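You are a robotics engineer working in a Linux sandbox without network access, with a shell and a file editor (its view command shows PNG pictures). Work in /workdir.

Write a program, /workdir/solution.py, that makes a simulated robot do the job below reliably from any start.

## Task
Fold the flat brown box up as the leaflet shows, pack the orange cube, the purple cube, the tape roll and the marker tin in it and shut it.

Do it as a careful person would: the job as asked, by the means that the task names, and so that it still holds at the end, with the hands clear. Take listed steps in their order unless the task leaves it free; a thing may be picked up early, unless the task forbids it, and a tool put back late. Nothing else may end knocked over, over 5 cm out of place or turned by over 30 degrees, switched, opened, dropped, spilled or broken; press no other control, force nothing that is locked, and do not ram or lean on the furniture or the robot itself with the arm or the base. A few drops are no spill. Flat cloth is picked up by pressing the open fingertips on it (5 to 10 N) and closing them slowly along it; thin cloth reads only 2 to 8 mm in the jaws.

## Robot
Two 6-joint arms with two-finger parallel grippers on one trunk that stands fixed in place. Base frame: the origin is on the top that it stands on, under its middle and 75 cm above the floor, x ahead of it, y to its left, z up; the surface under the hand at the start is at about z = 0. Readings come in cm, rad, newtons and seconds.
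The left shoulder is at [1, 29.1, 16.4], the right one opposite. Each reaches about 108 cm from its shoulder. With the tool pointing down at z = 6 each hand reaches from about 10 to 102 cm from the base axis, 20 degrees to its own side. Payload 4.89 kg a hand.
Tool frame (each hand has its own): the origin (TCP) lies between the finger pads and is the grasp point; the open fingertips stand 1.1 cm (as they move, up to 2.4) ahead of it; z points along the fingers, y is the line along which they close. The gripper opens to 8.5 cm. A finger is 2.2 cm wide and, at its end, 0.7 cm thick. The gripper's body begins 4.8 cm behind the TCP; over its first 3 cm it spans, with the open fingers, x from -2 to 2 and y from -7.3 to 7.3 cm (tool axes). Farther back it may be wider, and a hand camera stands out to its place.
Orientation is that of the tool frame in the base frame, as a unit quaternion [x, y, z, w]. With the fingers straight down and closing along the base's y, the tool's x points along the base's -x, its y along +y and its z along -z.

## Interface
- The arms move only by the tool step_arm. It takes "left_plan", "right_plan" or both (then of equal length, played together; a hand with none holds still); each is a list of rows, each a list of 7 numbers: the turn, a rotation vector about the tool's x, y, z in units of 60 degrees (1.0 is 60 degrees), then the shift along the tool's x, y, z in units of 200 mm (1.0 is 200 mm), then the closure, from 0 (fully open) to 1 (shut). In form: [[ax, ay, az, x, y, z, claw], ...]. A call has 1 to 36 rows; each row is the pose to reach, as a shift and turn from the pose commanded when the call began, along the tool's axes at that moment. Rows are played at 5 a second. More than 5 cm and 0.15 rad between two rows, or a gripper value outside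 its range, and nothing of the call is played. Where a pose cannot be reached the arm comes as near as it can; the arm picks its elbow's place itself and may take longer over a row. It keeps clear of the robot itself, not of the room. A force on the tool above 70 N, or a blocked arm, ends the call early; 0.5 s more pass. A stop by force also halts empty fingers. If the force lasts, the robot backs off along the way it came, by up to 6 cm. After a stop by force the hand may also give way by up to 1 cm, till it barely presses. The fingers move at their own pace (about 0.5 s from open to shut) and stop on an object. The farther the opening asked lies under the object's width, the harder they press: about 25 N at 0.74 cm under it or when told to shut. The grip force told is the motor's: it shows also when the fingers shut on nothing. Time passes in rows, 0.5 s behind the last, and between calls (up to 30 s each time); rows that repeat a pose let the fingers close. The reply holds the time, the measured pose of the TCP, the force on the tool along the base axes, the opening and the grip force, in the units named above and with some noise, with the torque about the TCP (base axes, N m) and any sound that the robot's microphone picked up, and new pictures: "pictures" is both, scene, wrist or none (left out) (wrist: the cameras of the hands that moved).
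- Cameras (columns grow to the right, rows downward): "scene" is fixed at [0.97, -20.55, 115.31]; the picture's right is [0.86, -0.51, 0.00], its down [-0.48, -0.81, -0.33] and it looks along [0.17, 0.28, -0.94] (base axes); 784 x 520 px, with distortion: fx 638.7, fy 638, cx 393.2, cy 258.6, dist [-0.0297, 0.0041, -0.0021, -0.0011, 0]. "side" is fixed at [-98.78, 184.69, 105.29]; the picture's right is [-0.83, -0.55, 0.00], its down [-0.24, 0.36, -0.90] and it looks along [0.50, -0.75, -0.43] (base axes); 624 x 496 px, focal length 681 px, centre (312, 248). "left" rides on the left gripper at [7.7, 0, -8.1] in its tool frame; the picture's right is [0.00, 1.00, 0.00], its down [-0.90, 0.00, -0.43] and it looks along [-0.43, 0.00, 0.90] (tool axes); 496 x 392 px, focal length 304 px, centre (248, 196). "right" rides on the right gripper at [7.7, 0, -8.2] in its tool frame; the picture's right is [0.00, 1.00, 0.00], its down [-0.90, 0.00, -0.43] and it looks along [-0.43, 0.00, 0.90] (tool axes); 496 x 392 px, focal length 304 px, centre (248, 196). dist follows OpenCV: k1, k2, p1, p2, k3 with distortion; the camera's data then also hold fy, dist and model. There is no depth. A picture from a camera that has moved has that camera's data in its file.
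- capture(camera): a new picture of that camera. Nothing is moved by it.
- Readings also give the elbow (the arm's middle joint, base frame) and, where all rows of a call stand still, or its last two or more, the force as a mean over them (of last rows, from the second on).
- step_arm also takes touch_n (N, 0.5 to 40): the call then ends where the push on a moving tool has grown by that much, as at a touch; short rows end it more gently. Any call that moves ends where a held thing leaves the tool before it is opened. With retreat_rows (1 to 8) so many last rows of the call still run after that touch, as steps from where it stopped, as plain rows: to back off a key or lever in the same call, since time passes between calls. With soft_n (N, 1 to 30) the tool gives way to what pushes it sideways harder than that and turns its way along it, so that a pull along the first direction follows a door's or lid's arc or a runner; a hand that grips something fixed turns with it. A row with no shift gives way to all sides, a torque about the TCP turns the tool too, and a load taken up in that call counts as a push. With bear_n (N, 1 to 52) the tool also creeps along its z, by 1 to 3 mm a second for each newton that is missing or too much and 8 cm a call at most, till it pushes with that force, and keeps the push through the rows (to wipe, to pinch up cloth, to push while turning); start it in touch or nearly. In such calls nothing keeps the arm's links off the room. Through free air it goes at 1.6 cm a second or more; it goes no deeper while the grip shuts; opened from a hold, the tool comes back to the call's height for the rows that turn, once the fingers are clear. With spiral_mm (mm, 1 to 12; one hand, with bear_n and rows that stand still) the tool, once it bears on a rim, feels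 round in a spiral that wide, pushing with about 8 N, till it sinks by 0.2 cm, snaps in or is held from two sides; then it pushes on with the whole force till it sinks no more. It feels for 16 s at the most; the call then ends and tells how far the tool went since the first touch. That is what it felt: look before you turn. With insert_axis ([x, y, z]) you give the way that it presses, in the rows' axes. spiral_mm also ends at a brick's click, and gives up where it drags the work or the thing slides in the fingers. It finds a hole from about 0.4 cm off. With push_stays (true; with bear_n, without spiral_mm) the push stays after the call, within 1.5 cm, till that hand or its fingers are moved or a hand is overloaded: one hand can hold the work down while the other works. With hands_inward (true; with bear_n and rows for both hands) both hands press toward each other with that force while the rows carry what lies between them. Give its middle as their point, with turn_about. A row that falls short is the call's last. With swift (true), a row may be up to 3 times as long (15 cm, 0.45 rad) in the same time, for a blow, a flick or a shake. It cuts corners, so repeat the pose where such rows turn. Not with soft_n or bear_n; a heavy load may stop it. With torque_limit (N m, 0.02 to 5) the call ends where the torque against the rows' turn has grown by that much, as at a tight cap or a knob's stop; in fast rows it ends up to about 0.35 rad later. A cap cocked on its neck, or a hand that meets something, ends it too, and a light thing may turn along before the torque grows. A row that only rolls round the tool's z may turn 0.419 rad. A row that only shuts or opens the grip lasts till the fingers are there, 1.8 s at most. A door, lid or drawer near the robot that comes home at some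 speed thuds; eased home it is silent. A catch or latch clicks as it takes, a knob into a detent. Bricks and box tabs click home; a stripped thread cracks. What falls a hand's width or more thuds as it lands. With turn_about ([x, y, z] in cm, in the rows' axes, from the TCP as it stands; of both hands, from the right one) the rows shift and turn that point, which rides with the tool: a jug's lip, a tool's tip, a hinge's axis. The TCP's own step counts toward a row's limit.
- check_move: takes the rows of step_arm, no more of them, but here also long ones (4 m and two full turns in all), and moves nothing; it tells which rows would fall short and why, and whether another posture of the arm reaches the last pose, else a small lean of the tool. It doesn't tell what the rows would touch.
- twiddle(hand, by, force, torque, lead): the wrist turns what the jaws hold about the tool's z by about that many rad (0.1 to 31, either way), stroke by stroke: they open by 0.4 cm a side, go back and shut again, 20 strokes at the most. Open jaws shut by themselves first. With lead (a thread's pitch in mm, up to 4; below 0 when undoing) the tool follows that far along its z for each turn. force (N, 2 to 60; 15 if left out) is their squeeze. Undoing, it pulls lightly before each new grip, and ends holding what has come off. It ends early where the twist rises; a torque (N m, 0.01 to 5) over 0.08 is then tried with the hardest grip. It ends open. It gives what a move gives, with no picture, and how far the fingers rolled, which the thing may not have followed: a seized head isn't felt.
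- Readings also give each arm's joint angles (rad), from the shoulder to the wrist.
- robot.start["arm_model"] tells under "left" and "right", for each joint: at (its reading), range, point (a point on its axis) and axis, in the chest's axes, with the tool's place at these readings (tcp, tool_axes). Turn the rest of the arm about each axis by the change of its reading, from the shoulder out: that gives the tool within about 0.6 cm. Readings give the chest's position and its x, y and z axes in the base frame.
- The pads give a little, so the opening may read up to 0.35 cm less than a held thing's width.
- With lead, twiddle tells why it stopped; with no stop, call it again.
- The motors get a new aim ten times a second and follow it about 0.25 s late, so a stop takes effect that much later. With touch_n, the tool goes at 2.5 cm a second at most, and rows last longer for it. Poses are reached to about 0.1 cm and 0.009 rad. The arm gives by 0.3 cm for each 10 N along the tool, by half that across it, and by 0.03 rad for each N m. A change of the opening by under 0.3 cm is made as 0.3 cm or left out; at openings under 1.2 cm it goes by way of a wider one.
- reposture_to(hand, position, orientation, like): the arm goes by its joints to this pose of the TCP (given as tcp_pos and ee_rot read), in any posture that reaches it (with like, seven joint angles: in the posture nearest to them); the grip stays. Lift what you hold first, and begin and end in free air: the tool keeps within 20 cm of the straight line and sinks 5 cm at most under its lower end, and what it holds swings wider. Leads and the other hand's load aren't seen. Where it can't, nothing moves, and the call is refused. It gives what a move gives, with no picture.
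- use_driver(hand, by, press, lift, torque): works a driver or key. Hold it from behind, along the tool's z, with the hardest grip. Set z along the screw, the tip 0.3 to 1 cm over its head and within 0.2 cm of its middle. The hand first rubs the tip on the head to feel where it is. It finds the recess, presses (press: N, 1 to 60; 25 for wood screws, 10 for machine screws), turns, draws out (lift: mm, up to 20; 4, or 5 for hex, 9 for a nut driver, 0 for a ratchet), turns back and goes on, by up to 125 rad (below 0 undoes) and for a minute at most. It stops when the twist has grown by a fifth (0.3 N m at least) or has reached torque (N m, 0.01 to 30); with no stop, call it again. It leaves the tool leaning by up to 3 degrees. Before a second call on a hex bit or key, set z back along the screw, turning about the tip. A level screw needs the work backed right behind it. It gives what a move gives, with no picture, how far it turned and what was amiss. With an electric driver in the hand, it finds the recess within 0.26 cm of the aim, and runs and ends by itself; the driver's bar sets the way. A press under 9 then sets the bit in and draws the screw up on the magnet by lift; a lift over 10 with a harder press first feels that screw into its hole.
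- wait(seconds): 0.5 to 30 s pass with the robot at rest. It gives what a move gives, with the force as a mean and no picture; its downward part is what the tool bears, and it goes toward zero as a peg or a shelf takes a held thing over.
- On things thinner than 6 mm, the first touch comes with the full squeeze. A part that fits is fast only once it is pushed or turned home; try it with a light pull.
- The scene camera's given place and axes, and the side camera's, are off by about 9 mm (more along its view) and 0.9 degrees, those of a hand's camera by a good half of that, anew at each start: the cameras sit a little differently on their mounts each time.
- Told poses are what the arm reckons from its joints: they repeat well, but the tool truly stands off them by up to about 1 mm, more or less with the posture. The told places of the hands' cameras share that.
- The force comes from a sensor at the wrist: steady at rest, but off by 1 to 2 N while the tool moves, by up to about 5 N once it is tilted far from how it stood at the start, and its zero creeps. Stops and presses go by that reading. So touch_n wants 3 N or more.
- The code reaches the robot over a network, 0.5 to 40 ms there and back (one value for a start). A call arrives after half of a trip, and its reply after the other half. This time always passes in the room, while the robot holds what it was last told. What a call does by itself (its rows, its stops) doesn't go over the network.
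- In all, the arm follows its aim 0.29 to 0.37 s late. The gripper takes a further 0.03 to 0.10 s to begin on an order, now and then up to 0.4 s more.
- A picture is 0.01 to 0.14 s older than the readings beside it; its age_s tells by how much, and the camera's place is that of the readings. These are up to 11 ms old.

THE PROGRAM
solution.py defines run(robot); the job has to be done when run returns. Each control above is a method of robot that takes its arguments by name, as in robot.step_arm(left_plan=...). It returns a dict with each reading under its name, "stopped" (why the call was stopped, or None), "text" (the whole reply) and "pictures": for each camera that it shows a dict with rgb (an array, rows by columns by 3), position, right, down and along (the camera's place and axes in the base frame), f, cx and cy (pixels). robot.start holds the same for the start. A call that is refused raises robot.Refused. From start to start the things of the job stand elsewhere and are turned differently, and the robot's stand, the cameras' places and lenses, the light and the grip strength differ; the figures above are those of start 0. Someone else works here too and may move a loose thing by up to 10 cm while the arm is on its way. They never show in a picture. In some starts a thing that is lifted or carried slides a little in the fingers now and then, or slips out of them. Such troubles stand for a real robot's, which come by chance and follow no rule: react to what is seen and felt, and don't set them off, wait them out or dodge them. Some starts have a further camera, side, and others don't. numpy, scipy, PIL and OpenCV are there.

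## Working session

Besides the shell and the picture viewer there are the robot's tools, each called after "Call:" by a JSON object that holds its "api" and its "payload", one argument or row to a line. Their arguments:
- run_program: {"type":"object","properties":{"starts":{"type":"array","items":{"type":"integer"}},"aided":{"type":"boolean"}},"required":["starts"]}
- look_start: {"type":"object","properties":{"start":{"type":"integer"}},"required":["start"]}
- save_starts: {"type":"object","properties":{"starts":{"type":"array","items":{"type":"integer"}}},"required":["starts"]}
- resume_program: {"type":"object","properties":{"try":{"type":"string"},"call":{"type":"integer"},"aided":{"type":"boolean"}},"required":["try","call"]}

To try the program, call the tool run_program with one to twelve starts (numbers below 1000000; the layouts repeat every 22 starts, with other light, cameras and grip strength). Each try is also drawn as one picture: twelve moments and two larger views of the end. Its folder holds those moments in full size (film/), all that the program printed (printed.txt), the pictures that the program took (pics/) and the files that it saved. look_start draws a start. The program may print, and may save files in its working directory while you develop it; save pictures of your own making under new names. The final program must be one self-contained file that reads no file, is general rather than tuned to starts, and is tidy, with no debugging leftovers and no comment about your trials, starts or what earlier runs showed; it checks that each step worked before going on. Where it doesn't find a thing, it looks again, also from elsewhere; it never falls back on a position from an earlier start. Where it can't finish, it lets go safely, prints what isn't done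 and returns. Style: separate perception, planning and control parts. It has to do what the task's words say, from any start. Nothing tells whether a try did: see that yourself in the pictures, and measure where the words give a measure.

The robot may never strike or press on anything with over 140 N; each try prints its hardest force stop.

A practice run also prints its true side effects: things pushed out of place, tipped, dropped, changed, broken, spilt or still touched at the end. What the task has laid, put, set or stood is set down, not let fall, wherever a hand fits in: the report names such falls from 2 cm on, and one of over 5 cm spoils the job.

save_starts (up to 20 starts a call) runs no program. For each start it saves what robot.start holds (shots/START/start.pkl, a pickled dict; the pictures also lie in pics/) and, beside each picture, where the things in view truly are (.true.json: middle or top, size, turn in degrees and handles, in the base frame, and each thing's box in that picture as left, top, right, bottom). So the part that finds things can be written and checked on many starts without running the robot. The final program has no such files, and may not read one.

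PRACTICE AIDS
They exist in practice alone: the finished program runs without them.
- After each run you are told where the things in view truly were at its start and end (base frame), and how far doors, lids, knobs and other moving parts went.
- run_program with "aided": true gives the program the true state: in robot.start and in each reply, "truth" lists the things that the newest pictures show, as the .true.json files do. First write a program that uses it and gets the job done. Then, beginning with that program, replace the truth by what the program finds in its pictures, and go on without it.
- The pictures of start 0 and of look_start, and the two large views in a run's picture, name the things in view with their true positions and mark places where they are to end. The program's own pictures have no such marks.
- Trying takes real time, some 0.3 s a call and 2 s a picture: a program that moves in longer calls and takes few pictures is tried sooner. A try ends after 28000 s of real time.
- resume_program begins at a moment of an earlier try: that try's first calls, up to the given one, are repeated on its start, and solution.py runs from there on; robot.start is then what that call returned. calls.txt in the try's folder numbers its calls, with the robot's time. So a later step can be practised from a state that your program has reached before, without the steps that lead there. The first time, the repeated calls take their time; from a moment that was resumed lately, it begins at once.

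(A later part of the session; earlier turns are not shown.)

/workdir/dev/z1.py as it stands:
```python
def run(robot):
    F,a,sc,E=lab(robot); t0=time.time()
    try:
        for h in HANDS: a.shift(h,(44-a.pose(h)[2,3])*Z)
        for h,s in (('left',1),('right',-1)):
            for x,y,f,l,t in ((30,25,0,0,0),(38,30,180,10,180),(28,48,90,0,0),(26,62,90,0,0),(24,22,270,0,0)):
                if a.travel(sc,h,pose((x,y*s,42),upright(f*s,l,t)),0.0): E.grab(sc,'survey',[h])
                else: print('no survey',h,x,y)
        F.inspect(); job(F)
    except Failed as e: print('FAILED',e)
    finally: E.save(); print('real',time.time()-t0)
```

```bash
cd /workdir && ls -la . src dev && wc -l src/*.py dev/y_lib.py dev/z1.py dev/feas3.py && cat src/00_head.py src/10_geometry.py
```

```text
.:
total 128
drwxr-xr-x 11 agent agent  4096 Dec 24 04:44 .
drwxr-xr-x 22 root  root   4096 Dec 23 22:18 ..
drwxr-xr-x  2 agent agent  4096 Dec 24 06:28 __pycache__
drwxr-xr-x  2 agent agent  4096 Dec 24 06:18 dev
drwxr-xr-x  3 agent agent  4096 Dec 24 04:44 old
drwxr-xr-x  2 agent agent  4096 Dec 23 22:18 pics
drwxr-xr-x 81 agent agent  4096 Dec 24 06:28 runs
drwxr-xr-x 22 agent agent  4096 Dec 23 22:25 shots
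-rw-r--r--  1 agent agent 84091 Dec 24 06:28 solution.py
drwxr-xr-x  2 agent agent  4096 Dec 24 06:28 src
drwxr-xr-x  3 agent agent  4096 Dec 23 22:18 start0
drwxr-xr-x  2 agent agent  4096 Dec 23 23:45 view

dev:
total 252
drwxr-xr-x  2 agent agent 4096 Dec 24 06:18 .
drwxr-xr-x 11 agent agent 4096 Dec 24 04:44 ..
-rw-r--r--  1 agent agent  829 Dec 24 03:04 f2.py
-rw-r--r--  1 agent agent 1593 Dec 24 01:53 feas.py
-rw-r--r--  1 agent agent 2923 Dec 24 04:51 feas2.py
-rw-r--r--  1 agent agent 2484 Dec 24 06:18 feas3.py
-rw-r--r--  1 agent agent 1431 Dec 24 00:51 guard.py
-rw-r--r--  1 agent agent 2629 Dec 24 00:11 kin.py
-rw-r--r--  1 agent agent 2790 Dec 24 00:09 layouts.py
-rw-r--r--  1 agent agent 5897 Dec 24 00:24 lib0.py
-rw-r--r--  1 agent agent  668 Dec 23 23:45 m.py
-rwxr-xr-x  1 agent agent  205 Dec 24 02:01 mk.sh
-rw-r--r--  1 agent agent 1326 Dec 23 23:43 mont.py
-rw-r--r--  1 agent agent  958 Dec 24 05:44 o1.py
-rw-r--r--  1 agent agent  872 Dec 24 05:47 o2.py
-rw-r--r--  1 agent agent  658 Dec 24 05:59 o3.py
-rw-r--r--  1 agent agent 1255 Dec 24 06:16 o4.py
-rw-r--r--  1 agent agent 1471 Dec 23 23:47 ortho.py
-rw-r--r--  1 agent agent  240 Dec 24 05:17 rd.py
-rw-r--r--  1 agent agent  798 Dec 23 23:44 t1.py
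-rw-r--r--  1 agent agent 1240 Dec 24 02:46 t10.py
-rw-r--r--  1 agent agent  401 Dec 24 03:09 t11.py
-rw-r--r--  1 agent agent  824 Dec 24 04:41 t12.py
-rw-r--r--  1 agent agent 1242 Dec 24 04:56 t13.py
-rw-r--r--  1 agent agent  914 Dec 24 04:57 t14.py
-rw-r--r--  1 agent agent 1766 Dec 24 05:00 t15.py
-rw-r--r--  1 agent agent 1463 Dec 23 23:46 t2.py
-rw-r--r--  1 agent agent 1235 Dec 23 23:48 t3.py
-rw-r--r--  1 agent agent 1244 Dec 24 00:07 t4.py
-rw-r--r--  1 agent agent 1790 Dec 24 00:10 t5.py
-rw-r--r--  1 agent agent 1166 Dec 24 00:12 t6.py
-rw-r--r--  1 agent agent  606 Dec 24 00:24 t7.py
-rw-r--r--  1 agent agent  719 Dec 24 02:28 t8.py
-rw-r--r--  1 agent agent 1304 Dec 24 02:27 t9.py
-rw-r--r--  1 agent agent  846 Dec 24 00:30 x1.py
-rw-r--r--  1 agent agent  667 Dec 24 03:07 x10.py
-rw-r--r--  1 agent agent  435 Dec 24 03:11 x11.py
-rw-r--r--  1 agent agent 2566 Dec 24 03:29 x12.py
-rw-r--r--  1 agent agent 1823 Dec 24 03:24 x13.py
-rw-r--r--  1 agent agent 2819 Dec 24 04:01 x14.py
-rw-r--r--  1 agent agent 1138 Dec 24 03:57 x15.py
-rw-r--r--  1 agent agent 2639 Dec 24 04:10 x16.py
-rw-r--r--  1 agent agent 1781 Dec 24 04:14 x17.py
-rw-r--r--  1 agent agent 3133 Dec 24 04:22 x18.py
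-rw-r--r--  1 agent agent 2186 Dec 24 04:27 x19.py
-rw-r--r--  1 agent agent  970 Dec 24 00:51 x2.py
-rw-r--r--  1 agent agent 4199 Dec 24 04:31 x20.py
-rw-r--r--  1 agent agent 2045 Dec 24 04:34 x21.py
-rw-r--r--  1 agent agent 1743 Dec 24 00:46 x3.py
-rw-r--r--  1 agent agent  525 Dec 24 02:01 x4.py
-rw-r--r--  1 agent agent 1160 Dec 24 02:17 x5.py
-rw-r--r--  1 agent agent 1375 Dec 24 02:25 x6.py
-rw-r--r--  1 agent agent 2270 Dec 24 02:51 x7.py
-rw-r--r--  1 agent agent 2233 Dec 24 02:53 x8.py
-rw-r--r--  1 agent agent  648 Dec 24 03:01 x9.py
-rw-r--r--  1 agent agent 5461 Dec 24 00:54 x_lib.py
-rw-r--r--  1 agent agent 5888 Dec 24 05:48 y_lib.py
-rw-r--r--  1 agent agent  545 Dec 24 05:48 z1.py
-rw-r--r--  1 agent agent 1485 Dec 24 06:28 z2.py

src:
total 96
drwxr-xr-x  2 agent agent  4096 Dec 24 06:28 .
drwxr-xr-x 11 agent agent  4096 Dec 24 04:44 ..
-rw-r--r--  1 agent agent   570 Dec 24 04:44 00_head.py
-rw-r--r--  1 agent agent 15039 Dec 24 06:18 10_geometry.py
-rw-r--r--  1 agent agent  4680 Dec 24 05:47 30_motion.py
-rw-r--r--  1 agent agent 27784 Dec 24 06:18 40_strokes.py
-rw-r--r--  1 agent agent  6567 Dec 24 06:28 50_control.py
-rw-r--r--  1 agent agent 22078 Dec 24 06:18 60_folder.py
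   18 src/00_head.py
  348 src/10_geometry.py
   98 src/30_motion.py
  485 src/40_strokes.py
  132 src/50_control.py
  394 src/60_folder.py
   86 dev/y_lib.py
   11 dev/z1.py
   42 dev/feas3.py
 1614 total
"""Fold the flat box as its leaflet shows, pack the four goods in it and shut it.

Parts: geometry, models, perception, planning, control, and the job's steps.
Lengths are in cm, forces in N, joint angles in rad and all other angles in degrees.
"""
import re
from collections import namedtuple
from dataclasses import dataclass, field, replace
from functools import lru_cache
from itertools import product

import cv2
import numpy as np
from scipy import ndimage, optimize, sparse
from scipy.sparse.csgraph import dijkstra
from scipy.spatial.transform import Rotation


# ======================================================================================
# Geometry
# ======================================================================================
X, Y, Z = np.eye(3)
HANDS = ("left", "right")


class Failed(Exception):
    """A step of the job did not work."""


def other(hand):
    return HANDS[hand == "left"]


def unit(v):
    v = np.asarray(v, float)
    return v / np.linalg.norm(v, axis=-1, keepdims=True)


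def wrap(deg, period=360.0):
    return (deg + period / 2) % period - period / 2


def heading(deg):
    return np.array([np.cos(np.radians(deg)), np.sin(np.radians(deg)), 0.0])


def turn(axis, deg):
    """Rotation matrix about a unit axis."""
    k = np.array([[0, -axis[2], axis[1]], [axis[2], 0, -axis[0]], [-axis[1], axis[0], 0]], float)
    a = np.radians(deg)
    return np.eye(3) + np.sin(a) * k + (1 - np.cos(a)) * k @ k


def pose(p=(0, 0, 0), R=np.eye(3)):
    T = np.eye(4)
    T[:3, :3], T[:3, 3] = R, p
    return T


def planar(x, y, yaw):
    return pose((x, y, 0), turn(Z, yaw))


def yaw_of(T):
    return np.degrees(np.arctan2(T[1, 0], T[0, 0]))


def hinge(point, axis, deg):
    R = turn(axis, deg)
    return pose(point - R @ point, R)


def apply(T, points):
    return np.asarray(points, float) @ T[:3, :3].T + T[:3, 3]


def apply_all(Ts, points):
    """The points under each of several transforms."""
    return points @ np.swapaxes(Ts[..., :3, :3], -1, -2) + Ts[..., None, :3, 3]


def shifted(T, by):
    T = np.array(T)
    T[..., :3, 3] += by
    return T


def blend(A, B, share):
    """The pose that lies this share of the way from A to B."""
    spin = Rotation.from_matrix(A[:3, :3].T @ B[:3, :3]).as_rotvec()
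    return pose(A[:3, 3] + share * (B - A)[:3, 3], A[:3, :3] @ Rotation.from_rotvec(share * spin).as_matrix())


def gap(A, B):
    """Distance (cm) and angle (rad) between two poses."""
    cos = (np.trace(A[:3, :3].T @ B[:3, :3]) - 1) / 2
    return np.linalg.norm((A - B)[:3, 3]), np.arccos(np.clip(cos, -1, 1))


def upright(facing, lean=0.0, toward=0.0):
    """Fingers down, the hand camera on the side `facing`, the wrist leaning to the side `toward`."""
    return turn(heading(toward + 90), lean) @ turn(Z, facing) @ np.diag([1.0, -1.0, -1.0])


# ======================================================================================
# Models: the arms
# ======================================================================================
MIRROR = {"left": -1.0, "right": 1.0}
SHOULDER = {"left": np.array([6.0, 42.0, 16.4]), "right": np.array([6.0, -42.0, 16.4])}
UPPER_ARM, FOREARM, WRIST_LINK, TOOL_LENGTH = 42.5, 39.2, 10.0, 24.2
SHOULDER_OUT, ELBOW_IN, WRIST_OUT = 13.8, 13.1, 12.7
JOINT_LOW = np.array([-2.9, -1.6, 0.3, -1.1, 0.35, -3.03])
JOINT_HIGH = np.array([2.9, 1.9, 2.76, 4.7, 2.8, 3.03])
FULL_OPENING = 8.5


def opening(claw):
    return FULL_OPENING * (1 - claw)


def claw_for(width):
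    return float(np.clip(1 - width / FULL_OPENING, 0, 1))


def tip_ahead(claw):
    """How far the fingertips stand ahead of the TCP."""
    return np.interp(claw, [0, 0.25, 0.5, 0.75, 1], [1.1, 1.7, 2.12, 2.33, 2.36])


def at_tip(point, R, claw=1.0, finger=0):
    """The TCP pose that puts the end of one finger (+1, -1), or the middle of both (0), at a point."""
    offset = [0, finger * (opening(claw) / 2 + 0.35), tip_ahead(claw)]
    return pose(np.asarray(point, float) - R @ offset, R)


def joints_for(hand, poses):
    """Joint angles for TCP poses (elbow up, wrist not flipped); NaN where there are none."""
    s, side_step = MIRROR[hand], SHOULDER_OUT - ELBOW_IN + WRIST_OUT
    x, t = poses[..., :3, 0], poses[..., :3, 2]
    r = poses[..., :3, 3] - TOOL_LENGTH * t - SHOULDER[hand]
    dot = lambda a, b: (a * b).sum(-1)
    with np.errstate(invalid="ignore"):
        phi = np.arctan2(r[..., 1], r[..., 0]) - s * np.arcsin(side_step / np.hypot(r[..., 0], r[..., 1]))
        phi = (phi + np.pi) % (2 * np.pi) - np.pi
        u = np.stack([np.cos(phi), np.sin(phi), 0 * phi], -1)
        psi = np.arctan2(-dot(t, u), -t[..., 2])
        d = u * np.cos(psi)[..., None] - Z * np.sin(psi)[..., None]
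        out, up = dot(r, u) - WRIST_LINK * np.cos(psi), r[..., 2] + WRIST_LINK * np.sin(psi)
        elbow = np.arccos((out ** 2 + up ** 2 - UPPER_ARM ** 2 - FOREARM ** 2) / (2 * UPPER_ARM * FOREARM))
        lift = np.arctan2(out, up) - np.arctan2(FOREARM * np.sin(elbow), UPPER_ARM + FOREARM * np.cos(elbow))
        bend = np.arccos(s * (t[..., 1] * u[..., 0] - t[..., 0] * u[..., 1]))
        roll = s * np.arctan2(dot(np.cross(-d, x), t), dot(-d, x))
    return np.stack([s * phi, lift, elbow, lift + elbow - psi, bend, roll], -1)


def arm_frame(hand, q):
    """The vectors that the arm's links run along: shoulder point, up, the joints' common axis, upper
    arm, forearm, wrist link, and the tool's x, y and z."""
    s = MIRROR[hand]
    sin, cos = (lambda a: np.sin(a)[..., None]), (lambda a: np.cos(a)[..., None])
    phi, fore, psi = s * q[..., 0], q[..., 1] + q[..., 2], q[..., 1] + q[..., 2] - q[..., 3]
    u, a = X * cos(phi) + Y * sin(phi), s * (Y * cos(phi) - X * sin(phi))
    d = u * cos(psi) - Z * sin(psi)
    t = a * cos(q[..., 4]) - (u * sin(psi) + Z * cos(psi)) * sin(q[..., 4])
    x = -d * cos(q[..., 5]) - s * np.cross(t, d) * sin(q[..., 5])
    return np.stack([SHOULDER[hand] + 0 * u, Z + 0 * u, a, u * sin(q[..., 1]) + Z * cos(q[..., 1]),
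                     u * sin(fore) + Z * cos(fore), d, x, np.cross(t, x), t], -2)


TCP_MIX = np.array([1, 0, SHOULDER_OUT - ELBOW_IN + WRIST_OUT, UPPER_ARM, FOREARM, WRIST_LINK, 0, 0, TOOL_LENGTH])


def tcp_for(hand, q):
    frame = arm_frame(hand, q)
    T = np.zeros(q.shape[:-1] + (4, 4))
    T[..., :3, :3], T[..., :3, 3], T[..., 3, 3] = np.swapaxes(frame[..., 6:, :], -1, -2), TCP_MIX @ frame, 1
    return T


@lru_cache(None)
def ball_model(claw):
    """The arm as balls: their middles as mixes of arm_frame's vectors, their radii and their parts."""
    inner, wrist = SHOULDER_OUT - ELBOW_IN, TCP_MIX[2]
    balls = [("base", 7.0, 1, z, 0, 0, 0, 0, 0, 0, 0) for z in (-11, -5, 1)]
    balls += [("shoulder", 6.0, 1, 0, a, 0, 0, 0, 0, 0, 0) for a in (7, 11.5, 15.8)]
    balls += [("upper", 5.0, 1, 0, SHOULDER_OUT, h, 0, 0, 0, 0, 0) for h in np.linspace(6, 38, 8)]
    balls += [("elbow", 5.7, 1, 0, a, UPPER_ARM, 0, 0, 0, 0, 0) for a in (2.5, 8.5, 14.5)]
    balls += [("fore", 4.0, 1, 0, inner, UPPER_ARM, h, 0, 0, 0, 0) for h in np.linspace(5, 35, 8)]
    balls += [("wrist", 4.1, 1, 0, inner + a, UPPER_ARM, FOREARM, 0, 0, 0, 0) for a in (-2, 2, 6, 10)]
    balls += [("wrist", 4.1, 1, 0, wrist, UPPER_ARM, FOREARM, d, 0, 0, 0) for d in (-1, 3, 7, 11)]
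    balls += [("wrist", 4.1, 1, 0, wrist, UPPER_ARM, FOREARM, WRIST_LINK, 0, 0, t) for t in (-2, 4)]
    half, tip, knuckle = opening(claw) / 2, tip_ahead(claw), 6.0 - claw
    hand = [("hand", 3.9, 0, 0, z) for z in (-16.5, -13.3, -10.3)]
    hand += [("hand", 1.9, 8.2, 0, -9.2), ("hand", 1.0, 5.5, 0, -10.5), ("hand", 1.9, -3.7, 0, -9.2),
             ("hand", 2.0, 0, 0, -6.6)]
    for s in (1, -1):
        hand += [("hand", 1.8, 0, s * knuckle, -6.6), ("hand", 2.0, 0, s * 2.8, -6.6),
                 ("hand", 1.6, 0, s * (half + 1.8 + knuckle) / 2, (tip - 11.8) / 2),
                 ("link", 1.6, 0, s * (half + 1.6), tip - 5.2),
                 ("pad", 1.1, 0, s * (half + 0.5), tip - 2.9), ("pad", 1.0, 0, s * (half + 0.4), tip - 1.0)]
    balls += [(part, r, *TCP_MIX[:6], x, y, TOOL_LENGTH + z) for part, r, x, y, z in hand]
    return np.array([b[2:] for b in balls], float), np.array([b[1] for b in balls]), np.array([b[0] for b in balls])


RADII, PARTS = ball_model(0.0)[1:]
HEAVY = np.isin(PARTS, ("base", "shoulder", "upper"))
GRIPPER = np.isin(PARTS, ("hand", "link", "pad"))
GUARD = RADII + 2.0 * HEAVY + 0.5 * np.isin(PARTS, ("upper", "wrist"))  # the robot keeps this far from its own heavy links


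def balls_of(hand, q, claw):
    return ball_model(round(float(claw), 2))[0] @ arm_frame(hand, q)


def gripper_balls(poses, claw):
    return apply_all(poses, ball_model(round(float(claw), 2))[0][GRIPPER, 6:] - TOOL_LENGTH * Z)


def ball_gaps(A, ra, B, rb):
    """The least gap between two sets of balls; leading axes broadcast."""
    A, B = A.astype(np.float32), B.astype(np.float32)
    gaps = A @ np.swapaxes(-2 * B, -1, -2)
    gaps += (A * A).sum(-1)[..., :, None]
    gaps += (B * B).sum(-1)[..., None, :] + 0.01
    np.sqrt(gaps, out=gaps)
    gaps -= (ra[:, None] + rb).astype(np.float32)
    return gaps.min((-1, -2))


POST = [((-0.5, 0, 0), (-0.5, 0, 1), 5.0), ((-9, 0, 9), (2.5, 0, 9), 3.0), ((0, 0, 10), (-24, 0, 100), 2.6)]
FEET = {hand: SHOULDER[hand] + np.outer([-11, -5, 1], Z) for hand in HANDS}
TABLE_REAR = -5.0  # the table reaches at least as far back as the post's foot


def footprints(foot_radius):
    """The post's foot, its bracket and the arms' feet, as rods."""
    return [POST[0], ((-9, 0, 0.5), (2.5, 0, 0.5), 3.0)] + [(foot[0] - 9 * Z, foot[2], foot_radius) for foot in FEET.values()]


def rod_distance(points, rods):
    """Distance to the nearest of some round rods (two ends and a radius each)."""
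    distances = []
    for a, b, radius in rods:
        offset, axis = points - np.array(a), np.subtract(b, a)
        offset = offset - np.clip(offset @ axis / (axis @ axis), 0, 1)[..., None] * axis
        distances.append(np.sqrt(np.einsum("...i,...i", offset, offset)) - radius)
    return np.min(distances, axis=0)


# ======================================================================================
# Models: the box, in its own frame (x to its right, y toward the lid, z up from the table)
# ======================================================================================
CARD = 0.3


def mirrored(half):
    return list(half) + [(-x, y) for x, y in reversed(half)]


def box_panels():
    """Each panel's parent, a point on its crease, the crease's axis and its outline when flat."""
    panels = {
        "floor": (None, (0, 0), X, mirrored([(9.4, -9.9), (9.4, 9.9)])),
        "front": ("floor", (0, -9.9), -X, mirrored([(9.4, -14.9), (9.4, -9.9)])),
        "rim": ("front", (0, -14.9), -X, mirrored([(9.05, -15.55), (9.05, -14.9)])),
        "inner": ("rim", (0, -15.55), -X, mirrored([(8.8, -20.35), (9.05, -15.55)])),
        "back": ("floor", (0, 9.9), X, mirrored([(9.25, 9.9), (9.25, 15.0)])),
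        "lid": ("back", (0, 15.0), X, mirrored([(8.85, 15.0), (8.85, 33.7)])),
        "flap": ("lid", (0, 33.7), X, mirrored([(8.4, 33.7), (7.35, 37.75)])),
    }
    for s, name in ((1, "right"), (-1, "left")):
        flip = lambda points, sy=1: [(s * x, sy * y) for x, y in points]
        ear = [(9.65, 9.55), (14.25, 9.55), (14.25, 13.6), (13.3, 15.4), (9.65, 15.4)]
        wing = [(8.85, 15.3), (10.05, 15.8), (11.05, 16.8), (12.05, 18.3), (12.9, 20.0), (12.9, 31.1), (8.85, 32.8)]
        panels[name + " side"] = ("floor", (9.4 * s, 0), -s * Y, flip([(9.4, -9.7), (14.4, -9.7), (14.4, 9.7), (9.4, 9.7)]))
        panels[name + " front ear"] = (name + " side", (0, -9.55), -X, flip(ear, -1))
        panels[name + " back ear"] = (name + " side", (0, 9.55), X, flip(ear))
        panels[name + " wing"] = ("lid", (8.85 * s, 0), -s * Y, flip(wing))
    return {name: Panel(parent, np.array([*point, CARD / 2]), axis, np.array(outline))
            for name, (parent, point, axis, outline) in panels.items()}


Panel = namedtuple("Panel", "parent point axis outline")
PANELS = box_panels()


def panel_frame(name, angles):
    """The transform from the flat blank to where this panel is with the creases at these angles."""
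    panel = PANELS[name]
    if panel.parent is None:
        return np.eye(4)
    return panel_frame(panel.parent, angles) @ hinge(panel.point, panel.axis, angles.get(name, 0.0))


def raised_blocks(angles):
    """The panels that are off the table, as blocks: (pose of the middle, half sizes)."""
    blocks = {}
    for name, panel in PANELS.items():
        low, high, frame = panel.outline.min(0), panel.outline.max(0), panel_frame(name, angles)
        if not np.allclose(frame, np.eye(4), atol=0.1):
            blocks[name] = frame @ pose([*(low + high) / 2, CARD / 2]), np.array([*(high - low) / 2, CARD / 2])
    return blocks


def edge_points(outline, spacing, z):
    """Points along a closed outline."""
    corners = np.column_stack([outline, np.full(len(outline), z)])
    return np.concatenate([np.linspace(a, b, int(np.linalg.norm(b - a) / spacing) + 1, endpoint=False)
                           for a, b in zip(corners, np.roll(corners, -1, 0))])


def box_points(angles):
    return np.concatenate([apply(panel_frame(name, angles), edge_points(panel.outline, 2.0, CARD / 2))
                           for name, panel in PANELS.items()])


def block_distance(points, block):
    T, half = block
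    over = np.abs((points - T[..., None, :3, 3]) @ T[..., :3, :3]) - half
    outside = np.maximum(over, 0)
    return np.sqrt(np.einsum("...i,...i", outside, outside)) + np.minimum(over.max(-1), 0)


def blocks_distance(points, blocks):
    distance = np.full(points.shape[:-1], 99.0)
    for block in blocks:
        distance = np.minimum(distance, block_distance(points, block))
    return distance


# The leaflet's stand, in its own frame: x from the middle of its foot away from the reader.
LEAFLET_WIDTH, LEAFLET_DEPTH, LEAFLET_HEIGHT = 42.0, 19.3, 26.5
LEAFLET_UP, LEAFLET_FACE = turn(Y, 30) @ Z, turn(Y, 30) @ -X
TRAY_SIZE, TRAY_FLOOR, TRAY_RIM = np.array([21.0, 24.0]), 0.4, 1.3

# A good's frame has its origin under its middle. `period` is the turn after which it looks the same.
Good = namedtuple("Good", "width height radius period")
GOODS = {"orange cube": Good(3.4, 3.4, 2.3, 90), "purple cube": Good(3.4, 3.4, 2.3, 90),
         "tape roll": Good(5.0, 1.9, 2.6, 30), "marker tin": Good(4.9, 2.9, 2.5, 30)}


def leaflet_distance(points, leaflet):
    local = (points - leaflet[:3, 3]) @ leaflet[:3, :3]
    section = np.maximum.reduce([local @ LEAFLET_FACE, -local[..., 0], local[..., 0] - LEAFLET_DEPTH,
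                                 local[..., 2] - LEAFLET_HEIGHT])
    beside = np.abs(local[..., 1]) - LEAFLET_WIDTH / 2
    return np.hypot(np.maximum(section, 0), np.maximum(beside, 0)) + np.minimum(np.maximum(section, beside), 0)




def tray_distance(points, tray):
    """Distance to the tray's rim."""
    local = np.abs((points - tray[:3, 3]) @ tray[:3, :3])
    aside = np.abs((local[..., :2] - TRAY_SIZE / 2 + 0.3).max(-1)) - 0.3
    return np.hypot(np.maximum(aside, 0), np.maximum(local[..., 2] - TRAY_RIM, 0))


def goods_distance(points, goods):
    """Distance to the nearest of some goods, given as their poses by name."""
    distance = np.full(points.shape[:-1], 99.0)
    for name, T in goods.items():
        offset = points - T[:3, 3]
        aside, above = np.hypot(offset[..., 0], offset[..., 1]) - GOODS[name].radius, offset[..., 2] - GOODS[name].height
        distance = np.minimum(distance, np.where(above > 0, np.hypot(np.maximum(aside, 0), above), aside))
    return distance
```

```bash
cd /workdir && cat src/30_motion.py src/50_control.py
```

```text
# ======================================================================================
# Planning: free space
# ======================================================================================
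@dataclass
class Scene:
    """What is known of the things on the table."""
    box: np.ndarray = None
    angles: dict = field(default_factory=lambda: dict.fromkeys(PANELS, 0.0))
    leaflet: np.ndarray = None
    tray: np.ndarray = None
    clutter: tuple = ()
    goods: dict = field(default_factory=dict)  # poses of those outside the box
    packed: dict = field(default_factory=dict)  # poses of those inside, in the box's frame

    def furniture_distance(self, points):
        """Distance to all things but the box."""
        distance = np.minimum(blocks_distance(points, self.clutter), goods_distance(points, self.goods))
        if self.tray is not None:
            distance = np.minimum(distance, tray_distance(points, self.tray))
        return distance if self.leaflet is None else np.minimum(distance, leaflet_distance(points, self.leaflet))

    def box_distance(self, points):
        """Distance to the raised panels of the box."""
        blocks = raised_blocks(self.angles).values() if self.box is not None else ()
        return blocks_distance(points, [(self.box @ T, half) for T, half in blocks])


def own_clearance(hand, q, balls):
    """How far an arm is from its joints' ends (1 cm for 0.015 rad), from itself, the other's foot and the post."""
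    far, fore = GRIPPER | (PARTS == "wrist"), PARTS == "fore"
    room = np.minimum.reduce([
        np.minimum(q - JOINT_LOW, JOINT_HIGH - q).min(-1) / 0.015,
        ball_gaps(balls[..., far, :], RADII[far], balls[..., HEAVY, :], GUARD[HEAVY] + 0.8),
        ball_gaps(balls[..., GRIPPER, :], RADII[GRIPPER], balls[..., fore, :], RADII[fore] + 0.5),
        ball_gaps(balls[..., 6:, :], GUARD[6:], FEET[other(hand)], GUARD[:3]),
        (rod_distance(balls[..., 6:, :], POST) - RADII[6:]).min(-1) - 0.5])
    return np.nan_to_num(room, nan=-99.0)


def clearance(scene, hand, q, claw, neighbour=None):
    """The least room around an arm at joint angles q. `neighbour` holds the other arm's balls."""
    balls = balls_of(hand, q, claw)
    moving = balls[..., 3:, :]
    solid = np.minimum.reduce([scene.box_distance(moving), scene.furniture_distance(moving), moving[..., 2] - CARD])
    room = np.minimum(own_clearance(hand, q, balls), (solid - RADII[3:]).min(-1))
    if neighbour is not None:
        room = np.minimum(room, ball_gaps(balls, GUARD, neighbour, GUARD))
    return np.nan_to_num(room, nan=-99.0)


def joint_line(a, b, step=0.04):
    return np.linspace(a, b, int(np.abs(b - a).max() / step) + 2)


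def find_route(room_at, start, goal, tries=400):
    """Joint-space corners of a free way from start to goal (two trees that grow toward each other).
    The way keeps 2.5 cm of room, less only near ends that have less. Returns None if there is none."""
    rng = np.random.default_rng(0)
    ends = np.array([start, goal])
    end_room = np.minimum(room_at(ends) - 0.25, 2.5)

    def free_part(a, b):
        line = joint_line(a, b)
        from_ends = np.linalg.norm(line[:, None] - ends, axis=-1)
        needed = np.minimum((end_room + 2.5 * from_ends).min(1), 2.5)
        blocked = np.flatnonzero(room_at(line) < needed)
        return (line, True) if len(blocked) == 0 else (line[:blocked[0]], False)

    if free_part(start, goal)[1]:
        return [start, goal]
    trees = [[[start]], [[goal]]]
    for k in range(tries):
        target = blend_joints(start, goal, rng.uniform()) + rng.normal(0, 0.25 + 0.5 * k / tries, 6) * [1, 1, 1, 1, 0.6, 2]
        joined = []
        for tree in trees:
            branch = min(tree, key=lambda way: np.linalg.norm(way[-1] - target))
            line, whole = free_part(branch[-1], target)
            if len(line) > 2:
                tree.append(branch + [line[-1] if whole else line[-2]])
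                target = tree[-1][-1]
            joined.append(tree[-1] if len(line) > 2 and (whole or not joined) else None)
        if all(way is not None for way in joined):
            way = joined[0] + joined[1][-2::-1]
            way = way if way[0] is start else way[::-1]
            for _ in range(30):
                dense = np.concatenate([joint_line(a, b, 0.15)[:-1] for a, b in zip(way, way[1:])] + [[goal]])
                i, j = np.sort(rng.integers(len(dense), size=2))
                if j > i + 1 and free_part(dense[i], dense[j])[1]:
                    way = [*dense[:i + 1], *dense[j:]]
            return way
        trees.reverse()
    return None


def blend_joints(a, b, share):
    return a + share * (b - a)


# ======================================================================================
# Control
# ======================================================================================
class Arms:
    """Moves the hands by poses in the base frame and keeps track of what they were told."""
    MAX_ROWS = 36

    def __init__(self, robot):
        self.robot, self.reply = robot, robot.start
        self.aim = {hand: self.pose(hand) for hand in HANDS}
        self.claw = {hand: round(claw_for(self.width(hand)), 1) for hand in HANDS}
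        self.pressing = {hand: 0.0 for hand in HANDS}
        self.carrying = {hand: False for hand in HANDS}

    def pose(self, hand):
        return pose(self.reply[hand + "_tcp_pos"], Rotation.from_quat(self.reply[hand + "_ee_rot"]).as_matrix())

    def joints(self, hand):
        return np.delete(self.reply[hand + "_joint angles"], 2)

    def force(self, hand):
        return np.array(self.reply[hand + "_contact_force"])

    def width(self, hand):
        return self.reply[hand + "_grip_width"]

    def tip(self, hand):
        return apply(self.pose(hand), [0, 0, tip_ahead(self.claw[hand])])

    def balls(self, hand):
        return balls_of(hand, self.joints(hand), claw_for(self.width(hand)))

    def squeeze(self, hand):
        return self.reply[hand + "_gripper_force"]

    def encode(self, hand, rows):
        moves = np.linalg.inv(self.aim[hand]) @ np.array([T for T, _ in rows])
        turns = Rotation.from_matrix(moves[:, :3, :3]).as_rotvec() / (np.pi / 3)
        return np.column_stack([turns, moves[:, :3, 3] / 20, [claw for _, claw in rows]]).tolist()

    def play(self, hand, rows, partner=(), **options):
        """Plays rows of (pose, claw), with as many `partner` rows for the other hand if they are given.
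        Returns whether a touch that was asked for ended them."""
        hitches = 0
        while rows:
            turned = [gap(self.aim[hand], T)[1] > 2.8 for T, _ in rows[:self.MAX_ROWS]] + [True]
            part = rows[:turned.index(True)]
            plans = {hand + "_plan": self.encode(hand, part)}
            if partner:
                plans[other(hand) + "_plan"] = self.encode(other(hand), partner[-len(rows):][:len(part)])
            self.reply = self.robot.step_arm(**plans, **options)
            stopped = self.reply["stopped"] or "out of reach" * ("out of reach" in self.reply["text"])
            if stopped and "as much as was asked" not in stopped: print("STOP", stopped, self.joints("left"), self.joints("right"))
            row = re.search(r"row (\d+)", stopped)
            done = min(int(row[1]), len(part)) if row else len(part)
            self.aim[hand], self.claw[hand] = part[done - 1]
            if partner:
                self.aim[other(hand)] = partner[done - 1 - len(rows)][0]
            self.pressing[hand], rows = options.get("bear_n", 0.0), rows[done:]
            if not stopped:
                continue
            self.aim[hand], hitches = self.pose(hand), hitches + 1
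            if "as much as was asked" in stopped or ("touch_n" in options and "passed its limit" in stopped):
                return True
            if "left the tool" not in stopped or self.carrying[hand] or hitches > 8:
                raise Failed(f"the {hand} hand's move ended early ({stopped})")
            rows, partner = self.bridge(self.aim[hand], self.claw[hand], *part[done - 1], 2.0) + rows, ()
        return False

    @staticmethod
    def bridge(start, start_claw, goal, claw, step):
        """The rows of a straight line, at most `step` cm each."""
        distance, angle = gap(start, goal)
        count = int(max(distance / step, angle / min(0.13, 0.06 * step + 0.02))) + 1
        return [(blend(start, goal, k / count), float(start_claw + (claw - start_claw) * k / count))
                for k in range(1, count + 1)]

    def follow(self, hand, poses, claw=None, step=4.0, settle=0, **options):
        """Goes through poses in straight lines and stands for `settle` rows."""
        rows = [(self.aim[hand], self.claw[hand])]
        for target in zip(poses, np.broadcast_to(self.claw[hand] if claw is None else claw, len(poses))):
            rows += self.bridge(*rows[-1], *target, step)
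        return self.play(hand, rows[1:] + rows[-1:] * settle, **options)

    def shift(self, hand, by, **options):
        return self.follow(hand, [shifted(self.aim[hand], by)], **options)

    def feel(self, hand, by, force=4.0, step=0.12):
        """Moves slowly until the hand touches something; returns whether it did."""
        return self.shift(hand, by, step=step, touch_n=force)

    def grip(self, hand, claw):
        self.play(hand, [(self.aim[hand], claw)] * 3)

    def wait(self, seconds):
        self.reply = self.robot.wait(seconds=seconds)

    def press(self, hand, force):
        """Bears straight down on what is under the fingertips and keeps doing so while the other hand works."""
        down = (-Z @ self.aim[hand][:3, :3]).tolist()
        self.play(hand, [(self.aim[hand], self.claw[hand])] * 10, bear_n=force, push_stays=True, insert_axis=down)
        self.aim[hand] = self.pose(hand)

    def withdraw(self, hand, by):
        """Moves off from a contact, then takes the measured pose as the aim."""
        sunk = -0.035 * self.pressing[hand] * Z
        self.aim[hand] = shifted(self.aim[hand], sunk)
        self.shift(hand, np.asarray(by) - sunk, step=2.0)
        self.aim[hand] = self.pose(hand)

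    def travel(self, scene, hand, goal, claw):
        """Takes a hand through free space to a pose, or to joint angles. Returns False if no way is free."""
        start, neighbour = self.joints(hand), self.balls(other(hand))
        end = goal if goal.ndim == 1 else joints_for(hand, goal)
        claws = {claw_for(self.width(hand))} if self.carrying[hand] else {self.claw[hand], claw}
        room_at = lambda q: np.min([clearance(scene, hand, q, c, neighbour) for c in claws], axis=0)
        way = find_route(room_at, start, end) if room_at(end) > 0 else None
        if way is None:
            return False
        dense = tcp_for(hand, np.concatenate([joint_line(a, b, 0.008) for a, b in zip(way, way[1:])]))
        self.aim[hand] = last = self.pose(hand)
        rows = []
        for k, T in enumerate(dense):
            distance, angle = gap(last, T)
            if distance > 3.0 or angle > 0.11 or k == len(dense) - 1:
                rows.append((T, claw))
                last = T
        self.play(hand, rows + rows[-1:])
        self.aim[hand] = self.pose(hand)
        return True
```

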